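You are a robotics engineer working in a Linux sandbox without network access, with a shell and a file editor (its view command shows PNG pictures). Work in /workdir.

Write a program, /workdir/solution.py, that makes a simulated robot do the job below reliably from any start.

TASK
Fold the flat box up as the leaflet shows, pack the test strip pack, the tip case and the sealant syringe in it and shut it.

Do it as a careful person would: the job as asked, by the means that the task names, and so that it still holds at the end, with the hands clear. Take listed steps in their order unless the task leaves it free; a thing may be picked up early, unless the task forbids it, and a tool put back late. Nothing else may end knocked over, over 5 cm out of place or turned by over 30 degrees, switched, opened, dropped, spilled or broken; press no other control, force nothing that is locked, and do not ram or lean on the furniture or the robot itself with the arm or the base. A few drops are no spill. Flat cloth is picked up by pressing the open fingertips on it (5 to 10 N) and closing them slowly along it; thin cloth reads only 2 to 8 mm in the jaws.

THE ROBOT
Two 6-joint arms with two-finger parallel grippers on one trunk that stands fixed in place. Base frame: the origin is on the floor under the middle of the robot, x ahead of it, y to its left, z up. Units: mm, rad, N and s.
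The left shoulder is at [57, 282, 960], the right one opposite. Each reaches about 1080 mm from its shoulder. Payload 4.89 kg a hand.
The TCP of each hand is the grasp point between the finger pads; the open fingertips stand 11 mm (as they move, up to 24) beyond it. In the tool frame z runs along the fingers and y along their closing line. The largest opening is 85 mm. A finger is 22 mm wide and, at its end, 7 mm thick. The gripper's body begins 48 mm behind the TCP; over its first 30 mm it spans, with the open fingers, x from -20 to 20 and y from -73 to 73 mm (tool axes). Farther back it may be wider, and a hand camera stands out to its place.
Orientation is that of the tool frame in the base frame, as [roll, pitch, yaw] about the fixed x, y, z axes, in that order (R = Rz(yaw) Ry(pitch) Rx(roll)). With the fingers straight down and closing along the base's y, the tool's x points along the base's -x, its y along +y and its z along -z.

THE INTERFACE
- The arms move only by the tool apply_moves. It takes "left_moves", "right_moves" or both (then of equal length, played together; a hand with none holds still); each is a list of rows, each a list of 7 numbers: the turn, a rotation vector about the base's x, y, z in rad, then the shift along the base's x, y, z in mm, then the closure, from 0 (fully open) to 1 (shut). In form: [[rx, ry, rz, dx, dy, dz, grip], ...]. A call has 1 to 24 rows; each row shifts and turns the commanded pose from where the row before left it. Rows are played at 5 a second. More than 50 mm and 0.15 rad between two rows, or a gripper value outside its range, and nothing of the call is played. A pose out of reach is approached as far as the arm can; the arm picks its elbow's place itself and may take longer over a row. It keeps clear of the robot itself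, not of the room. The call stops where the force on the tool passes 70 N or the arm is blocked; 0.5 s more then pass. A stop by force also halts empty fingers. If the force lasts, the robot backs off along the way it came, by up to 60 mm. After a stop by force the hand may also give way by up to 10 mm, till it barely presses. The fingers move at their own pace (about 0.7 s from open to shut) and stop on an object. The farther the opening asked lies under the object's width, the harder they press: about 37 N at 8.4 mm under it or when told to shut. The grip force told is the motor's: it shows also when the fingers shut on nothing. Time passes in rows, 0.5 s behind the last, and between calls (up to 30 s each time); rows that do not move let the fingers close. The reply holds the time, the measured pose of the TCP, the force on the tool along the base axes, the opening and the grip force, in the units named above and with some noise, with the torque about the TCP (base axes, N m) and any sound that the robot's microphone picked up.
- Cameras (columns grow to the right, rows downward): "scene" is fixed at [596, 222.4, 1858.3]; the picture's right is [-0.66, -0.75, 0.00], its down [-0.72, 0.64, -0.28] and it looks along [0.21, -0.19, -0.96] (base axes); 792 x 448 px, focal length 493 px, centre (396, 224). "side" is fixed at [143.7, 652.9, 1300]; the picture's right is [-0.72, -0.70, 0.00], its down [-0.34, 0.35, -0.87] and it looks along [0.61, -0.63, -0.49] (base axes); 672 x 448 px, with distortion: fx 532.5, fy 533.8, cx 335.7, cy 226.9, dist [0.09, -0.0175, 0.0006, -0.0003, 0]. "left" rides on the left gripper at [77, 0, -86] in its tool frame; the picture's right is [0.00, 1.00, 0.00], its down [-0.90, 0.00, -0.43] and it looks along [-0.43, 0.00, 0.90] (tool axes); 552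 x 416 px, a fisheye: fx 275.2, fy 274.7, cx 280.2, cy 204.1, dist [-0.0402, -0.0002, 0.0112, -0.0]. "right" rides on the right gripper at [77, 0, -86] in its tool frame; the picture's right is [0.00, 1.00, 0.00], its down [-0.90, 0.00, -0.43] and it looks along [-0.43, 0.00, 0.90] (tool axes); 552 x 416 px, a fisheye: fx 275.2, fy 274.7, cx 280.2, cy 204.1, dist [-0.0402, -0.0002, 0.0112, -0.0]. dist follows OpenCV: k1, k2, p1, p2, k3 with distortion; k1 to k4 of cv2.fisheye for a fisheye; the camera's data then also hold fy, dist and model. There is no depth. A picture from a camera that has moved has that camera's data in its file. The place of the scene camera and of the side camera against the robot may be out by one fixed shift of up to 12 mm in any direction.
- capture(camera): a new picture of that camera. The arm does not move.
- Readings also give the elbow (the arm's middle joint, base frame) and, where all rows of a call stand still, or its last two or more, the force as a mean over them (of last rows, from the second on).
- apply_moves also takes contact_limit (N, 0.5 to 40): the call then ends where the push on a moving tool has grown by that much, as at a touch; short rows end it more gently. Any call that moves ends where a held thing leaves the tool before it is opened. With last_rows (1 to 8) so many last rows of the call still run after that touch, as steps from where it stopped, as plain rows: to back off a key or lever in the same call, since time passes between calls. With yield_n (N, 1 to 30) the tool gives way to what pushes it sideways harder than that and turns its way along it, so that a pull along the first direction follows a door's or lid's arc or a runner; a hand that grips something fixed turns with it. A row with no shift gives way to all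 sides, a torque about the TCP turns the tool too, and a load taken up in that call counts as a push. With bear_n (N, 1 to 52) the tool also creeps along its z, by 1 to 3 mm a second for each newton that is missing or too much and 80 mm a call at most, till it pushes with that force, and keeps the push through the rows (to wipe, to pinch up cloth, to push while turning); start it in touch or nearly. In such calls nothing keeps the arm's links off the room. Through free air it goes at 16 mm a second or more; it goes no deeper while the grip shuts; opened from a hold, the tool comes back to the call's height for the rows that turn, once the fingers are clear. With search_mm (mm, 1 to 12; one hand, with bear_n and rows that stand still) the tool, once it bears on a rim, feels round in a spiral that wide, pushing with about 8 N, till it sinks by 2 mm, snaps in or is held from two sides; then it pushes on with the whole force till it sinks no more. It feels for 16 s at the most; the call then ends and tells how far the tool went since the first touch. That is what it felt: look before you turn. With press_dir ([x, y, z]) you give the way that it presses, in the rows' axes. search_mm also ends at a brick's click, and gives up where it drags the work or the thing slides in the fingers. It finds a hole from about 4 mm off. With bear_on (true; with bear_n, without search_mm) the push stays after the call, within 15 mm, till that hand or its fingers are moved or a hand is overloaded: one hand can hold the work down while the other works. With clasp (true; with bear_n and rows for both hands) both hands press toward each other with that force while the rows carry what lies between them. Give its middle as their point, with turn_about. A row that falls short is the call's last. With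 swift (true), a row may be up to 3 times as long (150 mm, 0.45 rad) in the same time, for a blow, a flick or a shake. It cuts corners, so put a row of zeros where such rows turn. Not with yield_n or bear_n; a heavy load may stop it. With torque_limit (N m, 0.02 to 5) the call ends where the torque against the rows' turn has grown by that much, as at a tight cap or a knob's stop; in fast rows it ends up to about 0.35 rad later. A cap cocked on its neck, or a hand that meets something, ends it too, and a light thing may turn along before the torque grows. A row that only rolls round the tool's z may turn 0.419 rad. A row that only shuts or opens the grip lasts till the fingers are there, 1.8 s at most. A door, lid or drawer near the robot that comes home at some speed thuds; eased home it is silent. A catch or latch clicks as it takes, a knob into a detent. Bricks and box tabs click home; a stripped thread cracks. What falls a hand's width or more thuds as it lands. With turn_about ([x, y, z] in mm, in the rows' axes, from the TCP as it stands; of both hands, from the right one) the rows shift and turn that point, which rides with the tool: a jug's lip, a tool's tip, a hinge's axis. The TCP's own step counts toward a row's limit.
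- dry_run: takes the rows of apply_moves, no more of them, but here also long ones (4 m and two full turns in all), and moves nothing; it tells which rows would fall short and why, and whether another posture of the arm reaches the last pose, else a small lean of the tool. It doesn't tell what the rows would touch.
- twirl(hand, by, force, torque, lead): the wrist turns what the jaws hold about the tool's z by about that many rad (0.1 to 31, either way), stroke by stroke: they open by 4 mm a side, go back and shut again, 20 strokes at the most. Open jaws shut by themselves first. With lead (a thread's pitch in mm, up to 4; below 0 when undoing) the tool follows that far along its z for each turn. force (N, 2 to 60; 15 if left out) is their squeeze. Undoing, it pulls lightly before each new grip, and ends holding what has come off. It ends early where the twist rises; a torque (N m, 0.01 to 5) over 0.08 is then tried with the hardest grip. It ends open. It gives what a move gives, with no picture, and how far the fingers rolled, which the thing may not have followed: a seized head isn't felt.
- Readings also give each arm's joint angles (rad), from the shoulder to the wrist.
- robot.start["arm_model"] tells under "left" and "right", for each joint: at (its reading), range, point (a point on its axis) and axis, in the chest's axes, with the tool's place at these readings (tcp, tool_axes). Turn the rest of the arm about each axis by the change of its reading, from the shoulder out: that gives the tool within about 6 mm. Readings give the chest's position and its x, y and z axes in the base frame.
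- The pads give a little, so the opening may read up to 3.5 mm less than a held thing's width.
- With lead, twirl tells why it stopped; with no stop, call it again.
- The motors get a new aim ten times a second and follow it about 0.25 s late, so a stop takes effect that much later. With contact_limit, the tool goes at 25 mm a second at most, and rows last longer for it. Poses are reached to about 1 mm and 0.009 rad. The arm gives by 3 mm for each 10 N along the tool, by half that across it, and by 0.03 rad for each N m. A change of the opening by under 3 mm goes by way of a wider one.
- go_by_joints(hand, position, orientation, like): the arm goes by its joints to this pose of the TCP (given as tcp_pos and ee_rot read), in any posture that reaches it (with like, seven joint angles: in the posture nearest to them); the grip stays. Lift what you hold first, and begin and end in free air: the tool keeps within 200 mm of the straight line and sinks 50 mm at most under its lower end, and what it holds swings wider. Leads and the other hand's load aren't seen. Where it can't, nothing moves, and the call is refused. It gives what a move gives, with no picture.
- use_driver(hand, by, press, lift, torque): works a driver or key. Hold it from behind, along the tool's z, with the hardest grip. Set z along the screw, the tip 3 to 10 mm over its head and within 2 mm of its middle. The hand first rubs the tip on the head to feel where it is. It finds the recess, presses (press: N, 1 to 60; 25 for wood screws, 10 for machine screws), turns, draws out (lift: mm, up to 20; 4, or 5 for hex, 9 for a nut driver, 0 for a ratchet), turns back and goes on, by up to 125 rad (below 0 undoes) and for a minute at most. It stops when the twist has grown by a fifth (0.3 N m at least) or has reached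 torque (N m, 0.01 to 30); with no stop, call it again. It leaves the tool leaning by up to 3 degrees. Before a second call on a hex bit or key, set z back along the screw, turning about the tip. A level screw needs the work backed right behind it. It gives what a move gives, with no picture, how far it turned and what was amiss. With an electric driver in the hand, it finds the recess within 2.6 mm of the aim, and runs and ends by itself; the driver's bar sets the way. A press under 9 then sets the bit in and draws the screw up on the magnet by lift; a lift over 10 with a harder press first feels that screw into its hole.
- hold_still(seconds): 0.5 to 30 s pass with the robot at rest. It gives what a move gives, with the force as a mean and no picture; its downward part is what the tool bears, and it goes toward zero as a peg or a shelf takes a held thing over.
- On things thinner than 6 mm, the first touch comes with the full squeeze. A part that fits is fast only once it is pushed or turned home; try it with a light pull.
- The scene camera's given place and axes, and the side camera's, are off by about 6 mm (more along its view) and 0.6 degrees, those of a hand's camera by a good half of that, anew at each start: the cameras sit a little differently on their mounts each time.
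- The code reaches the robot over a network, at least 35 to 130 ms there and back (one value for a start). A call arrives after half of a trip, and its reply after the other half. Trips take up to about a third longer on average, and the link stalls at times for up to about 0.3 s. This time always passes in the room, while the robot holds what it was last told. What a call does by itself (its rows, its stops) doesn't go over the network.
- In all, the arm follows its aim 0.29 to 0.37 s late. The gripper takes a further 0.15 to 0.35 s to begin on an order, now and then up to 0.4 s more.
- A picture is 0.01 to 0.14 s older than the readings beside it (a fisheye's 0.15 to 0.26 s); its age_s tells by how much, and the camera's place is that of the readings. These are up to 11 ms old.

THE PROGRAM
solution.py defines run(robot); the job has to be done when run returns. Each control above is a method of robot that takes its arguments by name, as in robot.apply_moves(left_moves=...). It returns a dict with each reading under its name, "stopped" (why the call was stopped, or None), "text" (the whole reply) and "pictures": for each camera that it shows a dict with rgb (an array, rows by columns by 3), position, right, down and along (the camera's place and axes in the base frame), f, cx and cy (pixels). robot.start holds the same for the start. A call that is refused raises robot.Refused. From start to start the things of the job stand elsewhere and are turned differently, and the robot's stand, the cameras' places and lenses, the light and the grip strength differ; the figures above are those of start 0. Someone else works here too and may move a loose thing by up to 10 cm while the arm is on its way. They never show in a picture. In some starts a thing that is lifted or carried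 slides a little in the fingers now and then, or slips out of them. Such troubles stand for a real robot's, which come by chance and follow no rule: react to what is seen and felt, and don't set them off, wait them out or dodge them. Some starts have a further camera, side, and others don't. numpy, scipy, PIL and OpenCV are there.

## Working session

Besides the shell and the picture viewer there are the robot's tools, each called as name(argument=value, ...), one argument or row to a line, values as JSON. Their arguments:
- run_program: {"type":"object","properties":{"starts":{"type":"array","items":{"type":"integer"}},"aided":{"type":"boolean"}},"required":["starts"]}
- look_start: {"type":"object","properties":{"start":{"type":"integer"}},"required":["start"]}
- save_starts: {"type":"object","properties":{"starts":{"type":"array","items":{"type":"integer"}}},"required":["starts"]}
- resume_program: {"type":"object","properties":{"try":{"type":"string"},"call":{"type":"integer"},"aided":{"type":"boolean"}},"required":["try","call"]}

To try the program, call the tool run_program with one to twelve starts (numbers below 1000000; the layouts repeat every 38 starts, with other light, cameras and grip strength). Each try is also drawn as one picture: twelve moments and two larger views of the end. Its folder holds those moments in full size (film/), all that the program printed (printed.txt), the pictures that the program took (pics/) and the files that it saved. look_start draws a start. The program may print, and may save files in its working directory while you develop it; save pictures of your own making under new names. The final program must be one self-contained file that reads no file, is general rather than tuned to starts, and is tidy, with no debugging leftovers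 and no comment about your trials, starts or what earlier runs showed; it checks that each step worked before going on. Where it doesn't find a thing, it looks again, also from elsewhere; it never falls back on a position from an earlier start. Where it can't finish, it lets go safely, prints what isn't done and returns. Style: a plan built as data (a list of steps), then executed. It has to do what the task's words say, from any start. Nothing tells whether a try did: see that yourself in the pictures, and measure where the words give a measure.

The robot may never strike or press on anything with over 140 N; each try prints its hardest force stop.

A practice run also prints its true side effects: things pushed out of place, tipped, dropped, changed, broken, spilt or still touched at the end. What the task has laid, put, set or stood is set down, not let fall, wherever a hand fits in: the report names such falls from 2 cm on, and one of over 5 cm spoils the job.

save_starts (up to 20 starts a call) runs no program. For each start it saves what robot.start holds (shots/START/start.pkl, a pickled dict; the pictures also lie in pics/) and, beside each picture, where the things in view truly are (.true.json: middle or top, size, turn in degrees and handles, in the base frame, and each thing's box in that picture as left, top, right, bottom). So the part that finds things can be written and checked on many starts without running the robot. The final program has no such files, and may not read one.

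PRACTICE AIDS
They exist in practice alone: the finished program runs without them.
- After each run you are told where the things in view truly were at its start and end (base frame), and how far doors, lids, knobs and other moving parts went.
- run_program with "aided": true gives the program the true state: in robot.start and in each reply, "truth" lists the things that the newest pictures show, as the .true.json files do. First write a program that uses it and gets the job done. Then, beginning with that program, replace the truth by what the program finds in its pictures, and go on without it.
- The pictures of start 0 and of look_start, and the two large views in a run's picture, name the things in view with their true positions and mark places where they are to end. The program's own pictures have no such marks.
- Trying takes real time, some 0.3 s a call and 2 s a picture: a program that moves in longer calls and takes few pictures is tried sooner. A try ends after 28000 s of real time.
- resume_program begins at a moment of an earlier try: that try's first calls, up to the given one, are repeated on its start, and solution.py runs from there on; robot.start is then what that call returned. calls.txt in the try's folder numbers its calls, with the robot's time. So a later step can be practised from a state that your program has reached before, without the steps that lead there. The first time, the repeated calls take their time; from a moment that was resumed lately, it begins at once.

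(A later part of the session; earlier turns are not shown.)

run_program(
  starts=[7602,7643,7684,7725,7766,7807,7848,7889,7930,7971,8012,8053],
)

```text
start 7602: the program ran to its end; ended at 1358 s after 554 calls; force stops 0; side effects: none; picture: runs/077_start7602/film.png
truly, at the start (base frame, mm): flat box middle [725.0, -113.0, 741.0], turned 4.0 degrees; test strip pack middle [622.0, 311.0, 749.0], turned -63.0 degrees; flat box inside top [725.0, -111.0, 743.0], turned 4.0 degrees; tip case middle [835.0, -412.0, 750.0], turned 90.0 degrees; sealant syringe middle [583.0, -354.0, 750.0], turned -145.0 degrees; flat box left front ear middle [612.0, -239.0, 741.0], turned to -0.0 degrees (shut 90.0, open 0.0); flat box left lid wing middle [597.0, 111.0, 741.0], turned to 0.0 degrees (shut 90.0, open 0.0); flat box lid middle [709.0, 115.0, 741.0], turned to 0.0 degrees (shut 90.0, open 0.0); flat box left back ear middle [595.0, -6.0, 741.0], turned to 0.0 degrees (shut 90.0, open 0.0); flat box left side middle [604.0, -122.0, 741.0], turned to 0.0 degrees (shut 90.0, open 0.0); flat box inner wall middle [738.0, -287.0, 741.0], turned to -0.0 degrees (shut 90.0, open 0.0); flat box wall top middle [736.0, -259.0, 741.0], turned to -0.0 degrees (shut 90.0, open 0.0); flat box lid flap middle [701.0, 223.0, 741.0], turned to 0.0 degrees (shut 90.0, open 0.0); flat box front wall middle [734.0, -230.0, 741.0], turned to -0.0 degrees (shut 90.0, open 0.0); flat box back wall middle [717.0, 4.0, 741.0], turned to -0.0 degrees (shut 90.0, open 0.0); flat box right lid wing middle [820.0, 127.0, 741.0], turned to 0.0 degrees (shut 90.0, open 0.0)
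truly, at the end (base frame, mm): flat box middle [563.0, -149.0, 741.0], turned 0.0 degrees; test strip pack middle [535.0, -96.0, 752.0], turned 0.0 degrees; flat box inside top [563.0, -148.0, 743.0], turned 0.0 degrees; tip case middle [611.0, -146.0, 753.0], turned -180.0 degrees; sealant syringe middle [543.0, -189.0, 753.0], turned -90.0 degrees; flat box wall top middle [564.0, -238.0, 793.0], turned to 90.4 degrees (shut 90.0, open 0.0); flat box front wall middle [564.0, -241.0, 767.0], turned to 89.4 degrees (shut 90.0, open 0.0); flat box right front ear middle [631.0, -238.0, 767.0], turned to 89.6 degrees (shut 90.0, open 0.0); flat box inner wall middle [564.0, -234.0, 767.0], turned to 88.8 degrees (shut 90.0, open 0.0); flat box lid flap middle [564.0, -230.0, 771.0], turned to 87.0 degrees (shut 90.0, open 0.0); flat box left front ear middle [496.0, -238.0, 767.0], turned to 89.6 degrees (shut 90.0, open 0.0); flat box lid middle [563.0, -142.0, 792.0], turned to 92.6 degrees (shut 90.0, open 0.0); flat box right lid wing middle [654.0, -145.0, 772.0], turned to 92.7 degrees (shut 90.0, open 0.0); flat box right side middle [660.0, -149.0, 767.0], turned to 89.3 degrees (shut 90.0, open 0.0); flat box left lid wing middle [472.0, -146.0, 772.0], turned to 93.2 degrees (shut 90.0, open 0.0); flat box left side middle [467.0, -150.0, 767.0], turned to 89.3 degrees (shut 90.0, open 0.0)
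truly, parts that move: flat box left front ear turns from 90 (shut) to 0 (open) degrees: -0 at the start, -0 to 157.2 on the way, 89.6 at the end; flat box left lid wing turns from 90 (shut) to 0 (open) degrees: 0 at the start, -0.2 to 162 on the way, 93.2 at the end; flat box lid turns from 90 (shut) to 0 (open) degrees: 0 at the start, -1.2 to 92.6 on the way, 92.6 at the end; flat box left back ear turns from 90 (shut) to 0 (open) degrees: 0 at the start, 0 to 156.8 on the way, 89.5 at the end; flat box left side turns from 90 (shut) to 0 (open) degrees: 0 at the start, 0 to 92 on the way, 89.3 at the end; flat box inner wall turns from 90 (shut) to 0 (open) degrees: -0 at the start, -1.6 to 111 on the way, 88.8 at the end; flat box wall top turns from 90 (shut) to 0 (open) degrees: -0 at the start, -0 to 98.1 on the way, 90.4 at the end; flat box lid flap turns from 90 (shut) to 0 (open) degrees: 0 at the start, 0 to 99.6 on the way, 87 at the end
The box is folded, packed and shut.

start 7643: the program ran to its end; ended at 1292 s after 546 calls; force stops 0; side effects: none; picture: runs/077_start7643/film.png
truly, at the start (base frame, mm): flat box middle [774.0, -217.0, 741.0], turned 31.0 degrees; test strip pack middle [671.0, 277.0, 749.0], turned -156.0 degrees; flat box inside top [773.0, -216.0, 743.0], turned 31.0 degrees; tip case middle [828.0, -513.0, 750.0], turned -131.0 degrees; sealant syringe middle [711.0, -505.0, 750.0], turned -59.0 degrees; flat box lid flap middle [602.0, 72.0, 741.0], turned to 0.0 degrees (shut 90.0, open 0.0); flat box lid middle [657.0, -20.0, 741.0], turned to 0.0 degrees (shut 90.0, open 0.0); flat box left lid wing middle [559.0, -74.0, 741.0], turned to 0.0 degrees (shut 90.0, open 0.0); flat box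 left front ear middle [729.0, -381.0, 741.0], turned to -0.0 degrees (shut 90.0, open 0.0); flat box right lid wing middle [752.0, 40.0, 741.0], turned to 0.0 degrees (shut 90.0, open 0.0); flat box left side middle [669.0, -280.0, 741.0], turned to 0.0 degrees (shut 90.0, open 0.0); flat box back wall middle [714.0, -116.0, 741.0], turned to -0.0 degrees (shut 90.0, open 0.0); flat box left back ear middle [609.0, -179.0, 741.0], turned to 0.0 degrees (shut 90.0, open 0.0); flat box right back ear middle [819.0, -55.0, 741.0], turned to 0.0 degrees (shut 90.0, open 0.0); flat box front wall middle [834.0, -318.0, 741.0], turned to -0.0 degrees (shut 90.0, open 0.0); flat box wall top middle [848.0, -343.0, 741.0], turned to -0.0 degrees (shut 90.0, open 0.0)
truly, at the end (base frame, mm): flat box middle [662.0, -146.0, 741.0], turned 0.0 degrees; test strip pack middle [636.0, -89.0, 752.0], turned 179.0 degrees; flat box inside top [662.0, -145.0, 743.0], turned 0.0 degrees; tip case middle [707.0, -140.0, 753.0], turned -180.0 degrees; sealant syringe middle [641.0, -185.0, 753.0], turned -90.0 degrees; flat box wall top middle [662.0, -235.0, 792.0], turned to 90.6 degrees (shut 90.0, open 0.0); flat box front wall middle [662.0, -238.0, 767.0], turned to 89.4 degrees (shut 90.0, open 0.0); flat box right front ear middle [730.0, -235.0, 767.0], turned to 89.6 degrees (shut 90.0, open 0.0); flat box lid flap middle [662.0, -227.0, 772.0], turned to 87.3 degrees (shut 90.0, open 0.0); flat box inner wall middle [662.0, -231.0, 767.0], turned to 88.6 degrees (shut 90.0, open 0.0); flat box left front ear middle [594.0, -235.0, 767.0], turned to 89.6 degrees (shut 90.0, open 0.0); flat box lid middle [662.0, -139.0, 793.0], turned to 92.4 degrees (shut 90.0, open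 0.0); flat box right lid wing middle [754.0, -143.0, 773.0], turned to 90.9 degrees (shut 90.0, open 0.0); flat box right side middle [759.0, -147.0, 767.0], turned to 89.2 degrees (shut 90.0, open 0.0); flat box left lid wing middle [572.0, -143.0, 773.0], turned to 94.1 degrees (shut 90.0, open 0.0); flat box left side middle [565.0, -146.0, 767.0], turned to 89.2 degrees (shut 90.0, open 0.0)
truly, parts that move: flat box lid flap turns from 90 (shut) to 0 (open) degrees: 0 at the start, 0 to 102.6 on the way, 87.3 at the end; flat box lid turns from 90 (shut) to 0 (open) degrees: 0 at the start, -1.1 to 92.4 on the way, 92.4 at the end; flat box left lid wing turns from 90 (shut) to 0 (open) degrees: 0 at the start, -0.6 to 163.7 on the way, 94.1 at the end; flat box left front ear turns from 90 (shut) to 0 (open) degrees: -0 at the start, -0 to 158.1 on the way, 89.6 at the end; flat box right lid wing turns from 90 (shut) to 0 (open) degrees: 0 at the start, 0 to 157.9 on the way, 90.9 at the end; flat box left side turns from 90 (shut) to 0 (open) degrees: 0 at the start, -0.1 to 92 on the way, 89.2 at the end; flat box back wall turns from 90 (shut) to 0 (open) degrees: -0 at the start, -0 to 90.5 on the way, 87.5 at the end; flat box left back ear turns from 90 (shut) to 0 (open) degrees: 0 at the start, 0 to 155.4 on the way, 89.4 at the end
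set aside what lies in the way: the left arm stopped in row 3 (left hand): the held thing left the tool; the commanded pose is now the measured one
The box is folded, packed and shut.

start 7684: the program ran to its end; ended at 1306 s after 572 calls; force stops 0; side effects: none; picture: runs/077_start7684/film.png
truly, at the start (base frame, mm): flat box middle [798.0, -162.0, 741.0], turned 28.0 degrees; test strip pack middle [732.0, 316.0, 749.0], turned -9.0 degrees; flat box inside top [798.0, -160.0, 743.0], turned 28.0 degrees; tip case middle [674.0, -394.0, 750.0], turned -23.0 degrees; sealant syringe middle [738.0, -597.0, 750.0], turned -2.0 degrees; flat box left lid wing middle [592.0, -7.0, 741.0], turned to 0.0 degrees (shut 90.0, open 0.0); flat box lid flap middle [643.0, 137.0, 741.0], turned to 0.0 degrees (shut 90.0, open 0.0); flat box lid middle [692.0, 42.0, 741.0], turned to 0.0 degrees (shut 90.0, open 0.0); flat box left back ear middle [636.0, -114.0, 741.0], turned to 0.0 degrees (shut 90.0, open 0.0); flat box right lid wing middle [790.0, 97.0, 741.0], turned to 0.0 degrees (shut 90.0, open 0.0); flat box back wall middle [744.0, -58.0, 741.0], turned to -0.0 degrees (shut 90.0, open 0.0); flat box left front ear middle [744.0, -322.0, 741.0], turned to -0.0 degrees (shut 90.0, open 0.0); flat box left side middle [690.0, -218.0, 741.0], turned to 0.0 degrees (shut 90.0, open 0.0)
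truly, at the end (base frame, mm): flat box middle [708.0, -95.0, 741.0], turned -1.0 degrees; test strip pack middle [680.0, -38.0, 752.0], turned -2.0 degrees; flat box inside top [708.0, -93.0, 743.0], turned -1.0 degrees; tip case middle [754.0, -92.0, 753.0], turned -1.0 degrees; sealant syringe middle [686.0, -135.0, 753.0], turned -92.0 degrees; flat box wall top middle [706.0, -183.0, 793.0], turned to 90.4 degrees (shut 90.0, open 0.0); flat box right front ear middle [774.0, -184.0, 767.0], turned to 89.6 degrees (shut 90.0, open 0.0); flat box front wall middle [706.0, -186.0, 767.0], turned to 89.4 degrees (shut 90.0, open 0.0); flat box inner wall middle [706.0, -179.0, 767.0], turned to 88.8 degrees (shut 90.0, open 0.0); flat box lid flap middle [706.0, -175.0, 770.0], turned to 87.0 degrees (shut 90.0, open 0.0); flat box left front ear middle [639.0, -182.0, 767.0], turned to 89.6 degrees (shut 90.0, open 0.0); flat box lid middle [708.0, -88.0, 792.0], turned to 92.7 degrees (shut 90.0, open 0.0); flat box right lid wing middle [800.0, -93.0, 772.0], turned to 91.0 degrees (shut 90.0, open 0.0); flat box right side middle [805.0, -97.0, 767.0], turned to 89.3 degrees (shut 90.0, open 0.0); flat box left lid wing middle [617.0, -89.0, 772.0], turned to 93.7 degrees (shut 90.0, open 0.0); flat box left side middle [611.0, -93.0, 767.0], turned to 89.3 degrees (shut 90.0, open 0.0)
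truly, parts that move: flat box left lid wing turns from 90 (shut) to 0 (open) degrees: 0 at the start, -0.6 to 163.1 on the way, 93.7 at the end; flat box lid flap turns from 90 (shut) to 0 (open) degrees: 0 at the start, 0 to 104.3 on the way, 87 at the end; flat box lid turns from 90 (shut) to 0 (open) degrees: 0 at the start, -1.6 to 92.7 on the way, 92.7 at the end; flat box left back ear turns from 90 (shut) to 0 (open) degrees: 0 at the start, 0 to 155.7 on the way, 89.5 at the end; flat box right lid wing turns from 90 (shut) to 0 (open) degrees: 0 at the start, -0.1 to 158.3 on the way, 91 at the end; flat box back wall turns from 90 (shut) to 0 (open) degrees: -0 at the start, -0 to 90.5 on the way, 87.5 at the end; flat box left front ear turns from 90 (shut) to 0 (open) degrees: -0 at the start, -0 to 154.9 on the way, 89.6 at the end; flat box left side turns from 90 (shut) to 0 (open) degrees: 0 at the start, -0.1 to 92 on the way, 89.3 at the end
The box is folded, packed and shut.

start 7725: the program ran to its end; ended at 1083 s after 475 calls; force stops 0; side effects: none; picture: runs/077_start7725/film.png
truly, at the start (base frame, mm): flat box middle [732.0, 67.0, 741.0], turned 22.0 degrees; test strip pack middle [727.0, 541.0, 749.0], turned -67.0 degrees; flat box inside top [732.0, 68.0, 743.0], turned 22.0 degrees; tip case middle [869.0, -220.0, 750.0], turned 119.0 degrees; sealant syringe middle [667.0, -239.0, 750.0], turned 26.0 degrees; flat box left front ear middle [663.0, -88.0, 741.0], turned to -0.0 degrees (shut 90.0, open 0.0); flat box inner wall middle [797.0, -95.0, 741.0], turned to -0.0 degrees (shut 90.0, open 0.0); flat box wall top middle [787.0, -69.0, 741.0], turned to -0.0 degrees (shut 90.0, open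 0.0); flat box left lid wing middle [541.0, 241.0, 741.0], turned to 0.0 degrees (shut 90.0, open 0.0); flat box front wall middle [776.0, -42.0, 741.0], turned to -0.0 degrees (shut 90.0, open 0.0); flat box left back ear middle [575.0, 130.0, 741.0], turned to 0.0 degrees (shut 90.0, open 0.0); flat box left side middle [619.0, 21.0, 741.0], turned to 0.0 degrees (shut 90.0, open 0.0); flat box lid middle [647.0, 280.0, 741.0], turned to 0.0 degrees (shut 90.0, open 0.0); flat box back wall middle [688.0, 176.0, 741.0], turned to -0.0 degrees (shut 90.0, open 0.0); flat box lid flap middle [606.0, 379.0, 741.0], turned to 0.0 degrees (shut 90.0, open 0.0); flat box right front ear middle [889.0, 3.0, 741.0], turned to -0.0 degrees (shut 90.0, open 0.0)
truly, at the end (base frame, mm): flat box middle [684.0, -78.0, 741.0], turned 5.0 degrees; test strip pack middle [727.0, 541.0, 749.0], turned -67.0 degrees; flat box inside top [684.0, -77.0, 743.0], turned 5.0 degrees; tip case middle [796.0, -305.0, 750.0], turned -180.0 degrees; sealant syringe middle [666.0, -305.0, 750.0], turned 90.0 degrees; flat box lid flap middle [653.0, 252.0, 787.0], turned to 1.2 degrees (shut 90.0, open 0.0); flat box inner wall middle [696.0, -207.0, 797.0], turned to 71.0 degrees (shut 90.0, open 0.0); flat box wall top middle [697.0, -215.0, 772.0], turned to 10.0 degrees (shut 90.0, open 0.0); flat box front wall middle [695.0, -191.0, 756.0], turned to 33.1 degrees (shut 90.0, open 0.0); flat box left front ear middle [602.0, -175.0, 780.0], turned to 89.2 degrees (shut 90.0, open 0.0); flat box right front ear middle [783.0, -158.0, 780.0], turned to 88.8 degrees (shut 90.0, open 0.0); flat box right lid wing middle [774.0, 161.0, 766.0], turned to 0.1 degrees (shut 90.0, open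 0.0); flat box lid middle [663.0, 148.0, 765.0], turned to 5.1 degrees (shut 90.0, open 0.0); flat box left lid wing middle [551.0, 140.0, 766.0], turned to 0.1 degrees (shut 90.0, open 0.0); flat box left side middle [571.0, -89.0, 761.0], turned to 49.4 degrees (shut 90.0, open 0.0); flat box right side middle [797.0, -68.0, 761.0], turned to 48.7 degrees (shut 90.0, open 0.0)
truly, parts that move: flat box left front ear turns from 90 (shut) to 0 (open) degrees: -0 at the start, -0 to 158.5 on the way, 89.2 at the end; flat box inner wall turns from 90 (shut) to 0 (open) degrees: -0 at the start, -0.4 to 125.8 on the way, 71 at the end; flat box wall top turns from 90 (shut) to 0 (open) degrees: -0 at the start, -5.4 to 98.1 on the way, 10 at the end; flat box left lid wing turns from 90 (shut) to 0 (open) degrees: 0 at the start, -0.4 to 0.2 on the way, 0.1 at the end; flat box front wall turns from 90 (shut) to 0 (open) degrees: -0 at the start, -0 to 90.8 on the way, 33.1 at the end; flat box left back ear turns from 90 (shut) to 0 (open) degrees: 0 at the start, -0.1 to 158.1 on the way, 73.4 at the end; flat box left side turns from 90 (shut) to 0 (open) degrees: 0 at the start, -0.1 to 92 on the way, 49.4 at the end; flat box lid turns from 90 (shut) to 0 (open) degrees: 0 at the start, -0.1 to 22.4 on the way, 5.1 at the end
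roll the front wall over into its slots: a side is not held upright
roll the front wall over into its slots: the box does not look as it should
roll the front wall over into its slots: the box does not look as it should
roll the front wall over into its slots: the box does not look as it should
roll the front wall over into its slots: the box does not look as it should
Not done: roll the front wall over into its slots; fold up the lid's wings and flap; fold up the back wall; pack the test strip pack; pack the tip case; pack the sealant syringe; shut the lid

start 7766: the program ran to its end; ended at 1385 s after 588 calls; force stops 0; side effects: none; picture: runs/077_start7766/film.png
truly, at the start (base frame, mm): flat box middle [776.0, 50.0, 741.0], turned 170.0 degrees; test strip pack middle [775.0, 476.0, 749.0], turned 147.0 degrees; flat box inside top [776.0, 49.0, 743.0], turned 170.0 degrees; tip case middle [734.0, -402.0, 750.0], turned 70.0 degrees; sealant syringe middle [621.0, -268.0, 750.0], turned -161.0 degrees; flat box right front ear middle [676.0, 187.0, 741.0], turned to -0.0 degrees (shut 90.0, open 0.0); flat box inner wall middle [807.0, 222.0, 741.0], turned to -0.0 degrees (shut 90.0, open 0.0); flat box wall top middle [802.0, 194.0, 741.0], turned to -0.0 degrees (shut 90.0, open 0.0); flat box front wall middle [797.0, 166.0, 741.0], turned to -0.0 degrees (shut 90.0, open 0.0); flat box lid flap middle [718.0, -281.0, 741.0], turned to 0.0 degrees (shut 90.0, open 0.0); flat box right lid wing middle [626.0, -159.0, 741.0], turned to 0.0 degrees (shut 90.0, open 0.0); flat box lid middle [737.0, -175.0, 741.0], turned to 0.0 degrees (shut 90.0, open 0.0); flat box right side middle [656.0, 72.0, 741.0], turned to 0.0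 degrees (shut 90.0, open 0.0); flat box left front ear middle [917.0, 145.0, 741.0], turned to -0.0 degrees (shut 90.0, open 0.0); flat box left lid wing middle [846.0, -198.0, 741.0], turned to 0.0 degrees (shut 90.0, open 0.0); flat box right back ear middle [636.0, -43.0, 741.0], turned to 0.0 degrees (shut 90.0, open 0.0)
truly, at the end (base frame, mm): flat box middle [607.0, 50.0, 741.0], turned -179.0 degrees; test strip pack middle [579.0, -5.0, 752.0], turned -179.0 degrees; flat box inside top [607.0, 48.0, 743.0], turned -179.0 degrees; tip case middle [653.0, 49.0, 753.0], turned 1.0 degrees; sealant syringe middle [583.0, 90.0, 753.0], turned -89.0 degrees; flat box wall top middle [606.0, 139.0, 793.0], turned to 90.0 degrees (shut 90.0, open 0.0); flat box front wall middle [606.0, 142.0, 767.0], turned to 89.4 degrees (shut 90.0, open 0.0); flat box left front ear middle [673.0, 139.0, 767.0], turned to 89.6 degrees (shut 90.0, open 0.0); flat box lid flap middle [606.0, 130.0, 774.0], turned to 87.8 degrees (shut 90.0, open 0.0); flat box inner wall middle [606.0, 135.0, 767.0], turned to 89.2 degrees (shut 90.0, open 0.0); flat box right front ear middle [538.0, 137.0, 767.0], turned to 89.6 degrees (shut 90.0, open 0.0); flat box lid middle [607.0, 43.0, 794.0], turned to 91.8 degrees (shut 90.0, open 0.0); flat box left lid wing middle [698.0, 48.0, 774.0], turned to 93.2 degrees (shut 90.0, open 0.0); flat box left side middle [704.0, 52.0, 767.0], turned to 89.2 degrees (shut 90.0, open 0.0)
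truly, parts that move: flat box right front ear turns from 90 (shut) to 0 (open) degrees: -0 at the start, -0 to 157.1 on the way, 89.6 at the end; flat box inner wall turns from 90 (shut) to 0 (open) degrees: -0 at the start, -1.6 to 109.6 on the way, 89.2 at the end; flat box wall top turns from 90 (shut) to 0 (open) degrees: -0 at the start, -0 to 97.9 on the way, 90 at the end; flat box front wall turns from 90 (shut) to 0 (open) degrees: -0 at the start, -0 to 92.6 on the way, 89.4 at the end; flat box lid flap turns from 90 (shut) to 0 (open) degrees: 0 at the start, 0 to 100.7 on the way, 87.8 at the end; flat box right lid wing turns from 90 (shut) to 0 (open) degrees: 0 at the start, -0.4 to 161.9 on the way, 93.2 at the end; flat box lid turns from 90 (shut) to 0 (open) degrees: 0 at the start, -1.1 to 91.8 on the way, 91.8 at the end; flat box right side turns from 90 (shut) to 0 (open) degrees: 0 at the start, -0.1 to 92 on the way, 89.2 at the end
The box is folded, packed and shut.

start 7807: the program ran to its end; ended at 1447 s after 618 calls; force stops 0; side effects: none; picture: runs/077_start7807/film.png
truly, at the start (base frame, mm): flat box middle [704.0, -149.0, 741.0], turned -10.0 degrees; test strip pack middle [609.0, 283.0, 749.0], turned -43.0 degrees; flat box inside top [704.0, -147.0, 743.0], turned -10.0 degrees; tip case middle [761.0, -500.0, 750.0], turned 57.0 degrees; sealant syringe middle [560.0, -444.0, 750.0], turned 38.0 degrees; flat box left back ear middle [604.0, -12.0, 741.0], turned to 0.0 degrees (shut 90.0, open 0.0); flat box left lid wing middle [635.0, 100.0, 741.0], turned to 0.0 degrees (shut 90.0, open 0.0); flat box left side middle [583.0, -127.0, 741.0], turned to 0.0 degrees (shut 90.0,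 open 0.0); flat box back wall middle [724.0, -33.0, 741.0], turned to -0.0 degrees (shut 90.0, open 0.0); flat box lid middle [744.0, 77.0, 741.0], turned to 0.0 degrees (shut 90.0, open 0.0); flat box inner wall middle [673.0, -321.0, 741.0], turned to 0.0 degrees (shut 90.0, open 0.0); flat box lid flap middle [763.0, 183.0, 741.0], turned to 0.0 degrees (shut 90.0, open 0.0); flat box left front ear middle [563.0, -243.0, 741.0], turned to -0.0 degrees (shut 90.0, open 0.0); flat box wall top middle [678.0, -293.0, 741.0], turned to -0.0 degrees (shut 90.0, open 0.0); flat box right back ear middle [844.0, -56.0, 741.0], turned to 0.0 degrees (shut 90.0, open 0.0); flat box right lid wing middle [855.0, 60.0, 741.0], turned to 0.0 degrees (shut 90.0, open 0.0)
truly, at the end (base frame, mm): flat box middle [558.0, -144.0, 741.0], turned 0.0 degrees; test strip pack middle [537.0, -87.0, 752.0], turned -2.0 degrees; flat box inside top [558.0, -142.0, 743.0], turned 0.0 degrees; tip case middle [604.0, -140.0, 753.0], turned 0.0 degrees; sealant syringe middle [538.0, -184.0, 753.0], turned 90.0 degrees; flat box wall top middle [557.0, -232.0, 792.0], turned to 90.9 degrees (shut 90.0, open 0.0); flat box right front ear middle [625.0, -232.0, 767.0], turned to 89.6 degrees (shut 90.0, open 0.0); flat box front wall middle [557.0, -235.0, 767.0], turned to 89.4 degrees (shut 90.0, open 0.0); flat box inner wall middle [557.0, -228.0, 767.0], turned to 88.3 degrees (shut 90.0, open 0.0); flat box lid flap middle [557.0, -224.0, 771.0], turned to 87.0 degrees (shut 90.0, open 0.0); flat box left front ear middle [490.0, -232.0, 767.0], turned to 89.6 degrees (shut 90.0, open 0.0); flat box lid middle [558.0, -136.0, 792.0], turned to 92.7 degrees (shut 90.0, open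 0.0); flat box right lid wing middle [649.0, -140.0, 772.0], turned to 92.1 degrees (shut 90.0, open 0.0); flat box right side middle [655.0, -144.0, 767.0], turned to 89.3 degrees (shut 90.0, open 0.0); flat box left lid wing middle [466.0, -139.0, 772.0], turned to 91.7 degrees (shut 90.0, open 0.0); flat box left side middle [461.0, -143.0, 767.0], turned to 89.3 degrees (shut 90.0, open 0.0)
truly, parts that move: flat box left back ear turns from 90 (shut) to 0 (open) degrees: 0 at the start, 0 to 157 on the way, 89.5 at the end; flat box left lid wing turns from 90 (shut) to 0 (open) degrees: 0 at the start, -0.2 to 159.4 on the way, 91.7 at the end; flat box left side turns from 90 (shut) to 0 (open) degrees: 0 at the start, -0.1 to 92 on the way, 89.3 at the end; flat box back wall turns from 90 (shut) to 0 (open) degrees: -0 at the start, -0 to 90.5 on the way, 87.5 at the end; flat box lid turns from 90 (shut) to 0 (open) degrees: 0 at the start, -1.1 to 92.7 on the way, 92.7 at the end; flat box inner wall turns from 90 (shut) to 0 (open) degrees: 0 at the start, -1.6 to 110.6 on the way, 88.3 at the end; flat box lid flap turns from 90 (shut) to 0 (open) degrees: 0 at the start, 0 to 104.5 on the way, 87 at the end; flat box left front ear turns from 90 (shut) to 0 (open) degrees: -0 at the start, -0 to 156.4 on the way, 89.6 at the end
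pack the test strip pack: the left arm stopped in row 8 (left hand): the held thing left the tool; the commanded pose is now the measured one
pack the tip case: the right arm stopped in row 9 (right hand): the held thing left the tool; the commanded pose is now the measured one
The box is folded, packed and shut.

start 7848: the program ran to its end; ended at 1234 s after 512 calls; force stops 0; side effects: none; picture: runs/077_start7848/film.png
truly, at the start (base frame, mm): flat box middle [708.0, -262.0, 741.0], turned -7.0 degrees; test strip pack middle [784.0, 260.0, 749.0], turned -165.0 degrees; flat box inside top [708.0, -261.0, 743.0], turned -7.0 degrees; tip case middle [663.0, -605.0, 750.0], turned -12.0 degrees; sealant syringe middle [656.0, -529.0, 750.0], turned -97.0 degrees; flat box left lid wing middle [623.0, -18.0, 741.0], turned to 0.0 degrees (shut 90.0, open 0.0); flat box left front ear middle [573.0, -365.0, 741.0], turned to -0.0 degrees (shut 90.0, open 0.0); flat box lid flap middle [746.0, 72.0, 741.0], turned to 0.0 degrees (shut 90.0, open 0.0); flat box left back ear middle [600.0, -132.0, 741.0], turned to 0.0 degrees (shut 90.0, open 0.0); flat box lid middle [734.0, -34.0, 741.0], turned to 0.0 degrees (shut 90.0, open 0.0); flat box left side middle [587.0, -248.0, 741.0], turned to 0.0 degrees (shut 90.0, open 0.0); flat box back wall middle [721.0, -146.0, 741.0], turned to -0.0 degrees (shut 90.0, open 0.0); flat box inner wall middle [688.0, -436.0, 741.0], turned to -0.0 degrees (shut 90.0, open 0.0); flat box wall top middle [691.0, -407.0, 741.0], turned to -0.0 degrees (shut 90.0, open 0.0); flat box front wall middle [695.0, -379.0, 741.0], turned to -0.0 degrees (shut 90.0, open 0.0); flat box right lid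 wing middle [846.0, -44.0, 741.0], turned to 0.0 degrees (shut 90.0, open 0.0)
truly, at the end (base frame, mm): flat box middle [565.0, -157.0, 741.0], turned -2.0 degrees; test strip pack middle [541.0, -105.0, 752.0], turned 179.0 degrees; flat box inside top [565.0, -155.0, 743.0], turned -2.0 degrees; tip case middle [611.0, -157.0, 753.0], turned -2.0 degrees; sealant syringe middle [541.0, -198.0, 753.0], turned -92.0 degrees; flat box wall top middle [562.0, -246.0, 792.0], turned to 91.0 degrees (shut 90.0, open 0.0); flat box right front ear middle [630.0, -247.0, 767.0], turned to 89.6 degrees (shut 90.0, open 0.0); flat box front wall middle [562.0, -249.0, 767.0], turned to 89.4 degrees (shut 90.0, open 0.0); flat box lid flap middle [563.0, -237.0, 772.0], turned to 87.3 degrees (shut 90.0, open 0.0); flat box inner wall middle [562.0, -242.0, 767.0], turned to 88.2 degrees (shut 90.0, open 0.0); flat box left front ear middle [495.0, -243.0, 767.0], turned to 89.6 degrees (shut 90.0, open 0.0); flat box lid middle [565.0, -150.0, 793.0], turned to 92.4 degrees (shut 90.0, open 0.0); flat box right lid wing middle [656.0, -156.0, 773.0], turned to 93.9 degrees (shut 90.0, open 0.0); flat box right side middle [662.0, -160.0, 767.0], turned to 89.3 degrees (shut 90.0, open 0.0); flat box left lid wing middle [474.0, -151.0, 773.0], turned to 93.2 degrees (shut 90.0, open 0.0); flat box left side middle [468.0, -154.0, 767.0], turned to 89.3 degrees (shut 90.0, open 0.0)
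truly, parts that move: flat box left lid wing turns from 90 (shut) to 0 (open) degrees: 0 at the start, -0.1 to 161.9 on the way, 93.2 at the end; flat box left front ear turns from 90 (shut) to 0 (open) degrees: -0 at the start, -0 to 157.3 on the way, 89.6 at the end; flat box lid flap turns from 90 (shut) to 0 (open) degrees: 0 at the start, -0.1 to 99.5 on the way, 87.3 at the end; flat box left back ear turns from 90 (shut) to 0 (open) degrees: 0 at the start, 0 to 157.4 on the way, 89.4 at the end; flat box lid turns from 90 (shut) to 0 (open) degrees: 0 at the start, -1.2 to 92.4 on the way, 92.4 at the end; flat box left side turns from 90 (shut) to 0 (open) degrees: 0 at the start, -0.1 to 92 on the way, 89.3 at the end; flat box back wall turns from 90 (shut) to 0 (open) degrees: -0 at the start, -0 to 90.5 on the way, 87.5 at the end; flat box inner wall turns from 90 (shut) to 0 (open) degrees: -0 at the start, -0.3 to 107.1 on the way, 88.2 at the end
The box is folded, packed and shut.

start 7889: the program ran to its end; ended at 1317 s after 545 calls; force stops 0; side effects: none; picture: runs/077_start7889/film.png
truly, at the start (base frame, mm): flat box middle [741.0, 122.0, 741.0], turned 158.0 degrees; test strip pack middle [788.0, 477.0, 749.0], turned 83.0 degrees; flat box inside top [741.0, 120.0, 743.0], turned 158.0 degrees; tip case middle [672.0, -447.0, 750.0], turned 80.0 degrees; sealant syringe middle [761.0, -297.0, 750.0], turned 148.0 degrees; flat box lid flap middle [614.0, -190.0, 741.0], turned to 0.0 degrees (shut 90.0, open 0.0); flat box right front ear middle [672.0, 277.0, 741.0], turned to -0.0 degrees (shut 90.0, open 0.0); flat box lid middle [655.0, -91.0, 741.0], turned to 0.0 degrees (shut 90.0, open 0.0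); flat box inner wall middle [807.0, 283.0, 741.0], turned to -0.0 degrees (shut 90.0, open 0.0); flat box wall top middle [796.0, 257.0, 741.0], turned to -0.0 degrees (shut 90.0, open 0.0); flat box right lid wing middle [550.0, -52.0, 741.0], turned to 0.0 degrees (shut 90.0, open 0.0); flat box left lid wing middle [757.0, -136.0, 741.0], turned to 0.0 degrees (shut 90.0, open 0.0); flat box front wall middle [785.0, 230.0, 741.0], turned to -0.0 degrees (shut 90.0, open 0.0); flat box right side middle [628.0, 168.0, 741.0], turned to 0.0 degrees (shut 90.0, open 0.0); flat box back wall middle [697.0, 13.0, 741.0], turned to -0.0 degrees (shut 90.0, open 0.0); flat box right back ear middle [584.0, 60.0, 741.0], turned to 0.0 degrees (shut 90.0, open 0.0)
truly, at the end (base frame, mm): flat box middle [664.0, 156.0, 741.0], turned -180.0 degrees; test strip pack middle [637.0, 105.0, 752.0], turned 0.0 degrees; flat box inside top [664.0, 154.0, 743.0], turned -180.0 degrees; tip case middle [710.0, 157.0, 753.0], turned 0.0 degrees; sealant syringe middle [642.0, 197.0, 753.0], turned 90.0 degrees; flat box wall top middle [664.0, 244.0, 792.0], turned to 90.6 degrees (shut 90.0, open 0.0); flat box front wall middle [664.0, 248.0, 767.0], turned to 89.4 degrees (shut 90.0, open 0.0); flat box left front ear middle [732.0, 245.0, 767.0], turned to 89.6 degrees (shut 90.0, open 0.0); flat box inner wall middle [664.0, 241.0, 767.0], turned to 88.6 degrees (shut 90.0, open 0.0); flat box lid flap middle [664.0, 236.0, 770.0], turned to 86.9 degrees (shut 90.0, open 0.0); flat box right front ear middle [597.0, 244.0, 767.0], turned to 89.6 degrees (shut 90.0, open 0.0); flat box lid middle [664.0, 149.0, 792.0], turned to 92.8 degrees (shut 90.0, open 0.0); flat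 box left lid wing middle [756.0, 152.0, 772.0], turned to 91.2 degrees (shut 90.0, open 0.0); flat box left side middle [761.0, 156.0, 767.0], turned to 89.3 degrees (shut 90.0, open 0.0); flat box right lid wing middle [573.0, 152.0, 772.0], turned to 92.7 degrees (shut 90.0, open 0.0); flat box right side middle [567.0, 156.0, 767.0], turned to 89.3 degrees (shut 90.0, open 0.0)
truly, parts that move: flat box lid flap turns from 90 (shut) to 0 (open) degrees: 0 at the start, -0.1 to 101.2 on the way, 86.9 at the end; flat box right front ear turns from 90 (shut) to 0 (open) degrees: -0 at the start, -0 to 156 on the way, 89.6 at the end; flat box lid turns from 90 (shut) to 0 (open) degrees: 0 at the start, -2 to 92.8 on the way, 92.8 at the end; flat box inner wall turns from 90 (shut) to 0 (open) degrees: -0 at the start, -0.3 to 110.6 on the way, 88.6 at the end; flat box wall top turns from 90 (shut) to 0 (open) degrees: -0 at the start, -0 to 97.7 on the way, 90.6 at the end; flat box right lid wing turns from 90 (shut) to 0 (open) degrees: 0 at the start, -0.2 to 161.2 on the way, 92.7 at the end; flat box left lid wing turns from 90 (shut) to 0 (open) degrees: 0 at the start, -0.1 to 162.1 on the way, 91.2 at the end; flat box front wall turns from 90 (shut) to 0 (open) degrees: -0 at the start, -0 to 91.4 on the way, 89.4 at the end
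pack the tip case: the right arm stopped in row 24 (right hand): the held thing left the tool; the commanded pose is now the measured one
The box is folded, packed and shut.

start 7930: the program ran to its end; ended at 1297 s after 537 calls; force stops 0; side effects: none; picture: runs/077_start7930/film.png
truly, at the start (base frame, mm): flat box middle [700.0, -109.0, 741.0], turned 14.0 degrees; test strip pack middle [774.0, 396.0, 749.0], turned 95.0 degrees; flat box inside top [700.0, -107.0, 743.0], turned 14.0 degrees; tip case middle [564.0, -352.0, 750.0], turned 35.0 degrees; sealant syringe middle [707.0, -380.0, 750.0], turned 75.0 degrees; flat box lid middle [645.0, 114.0, 741.0], turned to 0.0 degrees (shut 90.0, open 0.0); flat box lid flap middle [619.0, 218.0, 741.0], turned to 0.0 degrees (shut 90.0, open 0.0); flat box left lid wing middle [535.0, 90.0, 741.0], turned to 0.0 degrees (shut 90.0, open 0.0); flat box right lid wing middle [753.0, 144.0, 741.0], turned to 0.0 degrees (shut 90.0, open 0.0); flat box back wall middle [672.0, 5.0, 741.0], turned to -0.0 degrees (shut 90.0, open 0.0); flat box left front ear middle [610.0, -252.0, 741.0], turned to -0.0 degrees (shut 90.0, open 0.0); flat box left back ear middle [554.0, -25.0, 741.0], turned to 0.0 degrees (shut 90.0, open 0.0); flat box left side middle [582.0, -138.0, 741.0], turned to 0.0 degrees (shut 90.0, open 0.0); flat box right back ear middle [790.0, 34.0, 741.0], turned to 0.0 degrees (shut 90.0, open 0.0); flat box front wall middle [728.0, -223.0, 741.0], turned to -0.0 degrees (shut 90.0, open 0.0); flat box wall top middle [735.0, -251.0, 741.0], turned to -0.0 degrees (shut 90.0, open 0.0)
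truly, at the end (base frame, mm): flat box middle [613.0, -70.0, 741.0], turned -1.0 degrees; test strip pack middle [585.0, -16.0, 752.0], turned 179.0 degrees; flat box inside top [613.0, -68.0, 743.0], turned -1.0 degrees; tip case middle [658.0, -69.0, 753.0], turned -1.0 degrees; sealant syringe middle [593.0, -110.0, 753.0], turned 88.0 degrees; flat box wall top middle [612.0, -159.0, 793.0], turned to 90.2 degrees (shut 90.0, open 0.0); flat box front wall middle [611.0, -162.0, 767.0], turned to 89.4 degrees (shut 90.0, open 0.0); flat box right front ear middle [679.0, -160.0, 767.0], turned to 89.6 degrees (shut 90.0, open 0.0); flat box inner wall middle [612.0, -155.0, 767.0], turned to 89.0 degrees (shut 90.0, open 0.0); flat box lid flap middle [612.0, -150.0, 771.0], turned to 87.1 degrees (shut 90.0, open 0.0); flat box left front ear middle [544.0, -157.0, 767.0], turned to 89.6 degrees (shut 90.0, open 0.0); flat box lid middle [613.0, -63.0, 792.0], turned to 92.6 degrees (shut 90.0, open 0.0); flat box right lid wing middle [705.0, -68.0, 772.0], turned to 91.4 degrees (shut 90.0, open 0.0); flat box right side middle [710.0, -72.0, 767.0], turned to 89.3 degrees (shut 90.0, open 0.0); flat box left lid wing middle [522.0, -65.0, 772.0], turned to 91.6 degrees (shut 90.0, open 0.0); flat box left side middle [516.0, -68.0, 767.0], turned to 89.3 degrees (shut 90.0, open 0.0)
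truly, parts that move: flat box lid turns from 90 (shut) to 0 (open) degrees: 0 at the start, -1.3 to 92.6 on the way, 92.6 at the end; flat box lid flap turns from 90 (shut) to 0 (open) degrees: 0 at the start, 0 to 99.6 on the way, 87.1 at the end; flat box left lid wing turns from 90 (shut) to 0 (open) degrees: 0 at the start, -0.3 to 159.1 on the way, 91.6 at the end; flat box right lid wing turns from 90 (shut) to 0 (open) degrees: 0 at the start, 0 to 159 on the way, 91.4 at the end; flat box back wall turns from 90 (shut) to 0 (open) degrees: -0 at the start, -0 to 90.5 on the way, 87.5 at the end; flat box left front ear turns from 90 (shut) to 0 (open) degrees: -0 at the start, -0 to 156.2 on the way, 89.6 at the end; flat box left back ear turns from 90 (shut) to 0 (open) degrees: 0 at the start, 0 to 156 on the way, 89.5 at the end; flat box left side turns from 90 (shut) to 0 (open) degrees: 0 at the start, 0 to 92 on the way, 89.3 at the end
pack the test strip pack: the left arm stopped in row 24 (left hand): the held thing left the tool; the commanded pose is now the measured one
The box is folded, packed and shut.

start 7971: the program ran to its end; ended at 1303 s after 534 calls; force stops 0; side effects: none; picture: runs/077_start7971/film.png
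truly, at the start (base frame, mm): flat box middle [773.0, -140.0, 741.0], turned 10.0 degrees; test strip pack middle [918.0, 317.0, 749.0], turned 156.0 degrees; flat box inside top [773.0, -138.0, 743.0], turned 10.0 degrees; tip case middle [654.0, -383.0, 750.0], turned -119.0 degrees; sealant syringe middle [976.0, -483.0, 750.0], turned -51.0 degrees; flat box left lid wing middle [621.0, 68.0, 741.0], turned to 0.0 degrees (shut 90.0, open 0.0); flat box left back ear middle [632.0, -48.0, 741.0], turned to 0.0 degrees (shut 90.0, open 0.0); flat box lid middle [731.0, 85.0, 741.0], turned to 0.0 degrees (shut 90.0, open 0.0); flat box lid flap middle [712.0, 191.0, 741.0], turned to 0.0 degrees (shut 90.0, open 0.0); flat box left front ear middle [675.0, -278.0, 741.0], turned to -0.0 degrees (shut 90.0, open 0.0); flat box back wall middle [752.0, -25.0, 741.0], turned to -0.0 degrees (shut 90.0, open 0.0); flat box left side middle [653.0, -162.0, 741.0], turned to 0.0 degrees (shut 90.0, open 0.0); flat box right lid wing middle [841.0, 109.0, 741.0], turned to 0.0 degrees (shut 90.0, open 0.0); flat box inner wall middle [805.0, -312.0, 741.0], turned to -0.0 degrees (shut 90.0, open 0.0); flat box right back ear middle [872.0, -3.0, 741.0], turned to 0.0 degrees (shut 90.0, open 0.0); flat box wall top middle [800.0, -284.0, 741.0], turned to -0.0 degrees (shut 90.0, open 0.0)
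truly, at the end (base frame, mm): flat box middle [661.0, -101.0, 741.0], turned 0.0 degrees; test strip pack middle [631.0, -47.0, 752.0], turned 180.0 degrees; flat box inside top [661.0, -99.0, 743.0], turned 0.0 degrees; tip case middle [709.0, -98.0, 753.0], turned 179.0 degrees; sealant syringe middle [640.0, -141.0, 753.0], turned -90.0 degrees; flat box wall top middle [660.0, -190.0, 793.0], turned to 89.6 degrees (shut 90.0, open 0.0); flat box front wall middle [660.0, -193.0, 767.0], turned to 89.4 degrees (shut 90.0, open 0.0); flat box right front ear middle [728.0, -190.0, 767.0], turned to 89.6 degrees (shut 90.0, open 0.0); flat box inner wall middle [660.0, -186.0, 767.0], turned to 89.6 degrees (shut 90.0, open 0.0); flat box lid flap middle [660.0, -181.0, 771.0], turned to 87.1 degrees (shut 90.0, open 0.0); flat box left front ear middle [593.0, -189.0, 767.0], turned to 89.6 degrees (shut 90.0, open 0.0); flat box lid middle [661.0, -94.0, 792.0], turned to 92.6 degrees (shut 90.0, open 0.0); flat box right lid wing middle [752.0, -98.0, 772.0], turned to 92.5 degrees (shut 90.0, open 0.0); flat box right side middle [758.0, -102.0, 767.0], turned to 89.3 degrees (shut 90.0, open 0.0); flat box left lid wing middle [570.0, -97.0, 772.0], turned to 92.2 degrees (shut 90.0, open 0.0); flat box left side middle [564.0, -100.0, 767.0], turned to 89.3 degrees (shut 90.0, open 0.0)
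truly, parts that move: flat box left lid wing turns from 90 (shut) to 0 (open) degrees: 0 at the start, 0 to 160.3 on the way, 92.2 at the end; flat box left back ear turns from 90 (shut) to 0 (open) degrees: 0 at the start, 0 to 158.4 on the way, 89.5 at the end; flat box lid turns from 90 (shut) to 0 (open) degrees: 0 at the start, -1.1 to 92.6 on the way, 92.6 at the end; flat box lid flap turns from 90 (shut) to 0 (open) degrees: 0 at the start, 0 to 101.4 on the way, 87.1 at the end; flat box left front ear turns from 90 (shut) to 0 (open) degrees: -0 at the start, -0 to 155.8 on the way, 89.6 at the end; flat box back wall turns from 90 (shut) to 0 (open) degrees: -0 at the start, -0 to 90.5 on the way, 87.5 at the end; flat box left side turns from 90 (shut) to 0 (open) degrees: 0 at the start, -0.1 to 92 on the way, 89.3 at the end; flat box right lid wing turns from 90 (shut) to 0 (open) degrees: 0 at the start, -0.1 to 160.7 on the way, 92.5 at the end
The box is folded, packed and shut.

start 8012: the program ran to its end; ended at 1315 s after 545 calls; force stops 0; side effects: none; picture: runs/077_start8012/film.png
truly, at the start (base frame, mm): flat box middle [761.0, -109.0, 741.0], turned 161.0 degrees; test strip pack middle [679.0, 321.0, 749.0], turned -60.0 degrees; flat box inside top [760.0, -110.0, 743.0], turned 161.0 degrees; tip case middle [901.0, -457.0, 750.0], turned 128.0 degrees; sealant syringe middle [795.0, -481.0, 750.0], turned 173.0 degrees; flat box right lid wing middle [579.0, -293.0, 741.0], turned to 0.0 degrees (shut 90.0, open 0.0); flat box lid flap middle [651.0, -427.0, 741.0], turned to 0.0 degrees (shut 90.0, open 0.0); flat box lid middle [686.0, -326.0, 741.0], turned to 0.0 degrees (shut 90.0, open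 0.0); flat box right front ear middle [683.0, 42.0, 741.0], turned to -0.0 degrees (shut 90.0, open 0.0); flat box left lid wing middle [791.0, -365.0, 741.0], turned to 0.0 degrees (shut 90.0, open 0.0); flat box back wall middle [723.0, -220.0, 741.0], turned to -0.0 degrees (shut 90.0, open 0.0); flat box right back ear middle [607.0, -180.0, 741.0], turned to 0.0 degrees (shut 90.0, open 0.0); flat box inner wall middle [817.0, 56.0, 741.0], turned to -0.0 degrees (shut 90.0, open 0.0); flat box wall top middle [808.0, 30.0, 741.0], turned to -0.0 degrees (shut 90.0, open 0.0); flat box right side middle [645.0, -69.0, 741.0], turned to 0.0 degrees (shut 90.0, open 0.0); flat box front wall middle [799.0, 2.0, 741.0], turned to -0.0 degrees (shut 90.0, open 0.0)
truly, at the end (base frame, mm): flat box middle [711.0, 18.0, 741.0], turned -180.0 degrees; test strip pack middle [684.0, -40.0, 752.0], turned 0.0 degrees; flat box inside top [711.0, 16.0, 743.0], turned -180.0 degrees; tip case middle [756.0, 10.0, 753.0], turned -180.0 degrees; sealant syringe middle [694.0, 58.0, 753.0], turned 90.0 degrees; flat box wall top middle [710.0, 106.0, 792.0], turned to 91.2 degrees (shut 90.0, open 0.0); flat box front wall middle [710.0, 109.0, 767.0], turned to 89.4 degrees (shut 90.0, open 0.0); flat box left front ear middle [778.0, 106.0, 767.0], turned to 89.6 degrees (shut 90.0, open 0.0); flat box inner wall middle [710.0, 102.0, 767.0], turned to 88.0 degrees (shut 90.0, open 0.0); flat box lid flap middle [710.0, 98.0, 772.0], turned to 87.4 degrees (shut 90.0, open 0.0); flat box right front ear middle [643.0, 106.0, 767.0], turned to 89.6 degrees (shut 90.0, open 0.0); flat box back wall middle [711.0, -75.0, 767.0], turned to 87.5 degrees (shut 90.0, open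 0.0); flat box left back ear middle [779.0, -71.0, 767.0], turned to 89.4 degrees (shut 90.0, open 0.0); flat box right back ear middle [643.0, -71.0, 767.0], turned to 89.4 degrees (shut 90.0, open 0.0)
truly, parts that move: flat box right lid wing turns from 90 (shut) to 0 (open) degrees: 0 at the start, -0.3 to 161.6 on the way, 92.9 at the end; flat box lid flap turns from 90 (shut) to 0 (open) degrees: 0 at the start, 0 to 98.3 on the way, 87.4 at the end; flat box lid turns from 90 (shut) to 0 (open) degrees: 0 at the start, -1.2 to 92.3 on the way, 92.3 at the end; flat box right front ear turns from 90 (shut) to 0 (open) degrees: -0 at the start, -0 to 157.4 on the way, 89.6 at the end; flat box left lid wing turns from 90 (shut) to 0 (open) degrees: 0 at the start, -0.1 to 161.7 on the way, 93 at the end; flat box back wall turns from 90 (shut) to 0 (open) degrees: -0 at the start, -0 to 90.5 on the way, 87.5 at the end; flat box right back ear turns from 90 (shut) to 0 (open) degrees: 0 at the start, 0 to 155.8 on the way, 89.4 at the end; flat box inner wall turns from 90 (shut) to 0 (open) degrees: -0 at the start, -0.3 to 106.1 on the way, 88 at the end
set aside what lies in the way: the sealant syringe is not between the fingers
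The box is folded, packed and shut.

start 8053: the program ran to its end; ended at 1272 s after 531 calls; force stops 0; side effects: none; picture: runs/077_start8053/film.png
truly, at the start (base frame, mm): flat box middle [807.0, -261.0, 741.0], turned -24.0 degrees; test strip pack middle [806.0, 249.0, 749.0], turned 41.0 degrees; flat box inside top [808.0, -260.0, 743.0], turned -24.0 degrees; tip case middle [695.0, -630.0, 750.0], turned 157.0 degrees; sealant syringe middle [666.0, -504.0, 750.0], turned 69.0 degrees; flat box left back ear middle [744.0, -105.0, 741.0], turned to 0.0 degrees (shut 90.0, open 0.0); flat box left front ear middle [648.0, -318.0, 741.0], turned to -0.0 degrees (shut 90.0, open 0.0); flat box left lid wing middle [801.0, -3.0, 741.0], turned to 0.0 degrees (shut 90.0, open 0.0); flat box inner wall middle [736.0, -420.0, 741.0], turned to -0.0 degrees (shut 90.0, open 0.0); flat box left side middle [696.0, -211.0, 741.0], turned to 0.0 degrees (shut 90.0, open 0.0); flat box wall top middle [747.0, -394.0, 741.0], turned to -0.0 degrees (shut 90.0, open 0.0); flat box front wall middle [759.0, -368.0, 741.0], turned to -0.0 degrees (shut 90.0, open 0.0); flat box back wall middle [856.0, -154.0, 741.0], turned to -0.0 degrees (shut 90.0, open 0.0); flat box lid middle [902.0, -52.0, 741.0], turned to 0.0 degrees (shut 90.0, open 0.0); flat box lid flap middle [946.0, 46.0, 741.0], turned to 0.0 degrees (shut 90.0, open 0.0); flat box right front ear middle [871.0, -418.0, 741.0], turned to -0.0 degrees (shut 90.0, open 0.0)
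truly, at the end (base frame, mm): flat box middle [707.0, -91.0, 741.0], turned 1.0 degrees; test strip pack middle [684.0, -32.0, 752.0], turned 0.0 degrees; flat box inside top [707.0, -89.0, 743.0], turned 1.0 degrees; tip case middle [753.0, -88.0, 753.0], turned -179.0 degrees; sealant syringe middle [687.0, -131.0, 753.0], turned 91.0 degrees; flat box wall top middle [709.0, -179.0, 793.0], turned to 90.5 degrees (shut 90.0, open 0.0); flat box front wall middle [709.0, -182.0, 767.0], turned to 89.4 degrees (shut 90.0, open 0.0); flat box right front ear middle [776.0, -178.0, 767.0], turned to 89.6 degrees (shut 90.0, open 0.0); flat box inner wall middle [708.0, -175.0, 767.0], turned to 88.7 degrees (shut 90.0, open 0.0); flat box lid flap middle [708.0, -171.0, 772.0], turned to 87.4 degrees (shut 90.0, open 0.0); flat box left front ear middle [641.0, -180.0, 767.0], turned to 89.6 degrees (shut 90.0, open 0.0); flat box lid middle [707.0, -83.0, 793.0], turned to 92.2 degrees (shut 90.0, open 0.0); flat box right lid wing middle [799.0, -86.0, 773.0], turned to 90.8 degrees (shut 90.0, open 0.0); flat box right side middle [804.0, -89.0, 767.0], turned to 89.2 degrees (shut 90.0, open 0.0); flat box left lid wing middle [616.0, -88.0, 773.0], turned to 90.9 degrees (shut 90.0, open 0.0); flat box left side middle [611.0, -92.0, 767.0], turned to 89.2 degrees (shut 90.0, open 0.0)
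truly, parts that move: flat box left back ear turns from 90 (shut) to 0 (open) degrees: 0 at the start, 0 to 156.5 on the way, 89.4 at the end; flat box left front ear turns from 90 (shut) to 0 (open) degrees: -0 at the start, -0 to 157.7 on the way, 89.6 at the end; flat box left lid wing turns from 90 (shut) to 0 (open) degrees: 0 at the start, -0.2 to 158.2 on the way, 90.9 at the end; flat box inner wall turns from 90 (shut) to 0 (open) degrees: -0 at the start, -0.3 to 110.8 on the way, 88.7 at the end; flat box left side turns from 90 (shut) to 0 (open) degrees: 0 at the start, -0.1 to 92 on the way, 89.2 at the end; flat box wall top turns from 90 (shut) to 0 (open) degrees: -0 at the start, -0 to 98 on the way, 90.5 at the end; flat box front wall turns from 90 (shut) to 0 (open) degrees: -0 at the start, -0 to 90.6 on the way, 89.4 at the end; flat box back wall turns from 90 (shut) to 0 (open) degrees: -0 at the start, -0 to 90.5 on the way, 87.5 at the end
The box is folded, packed and shut.
```

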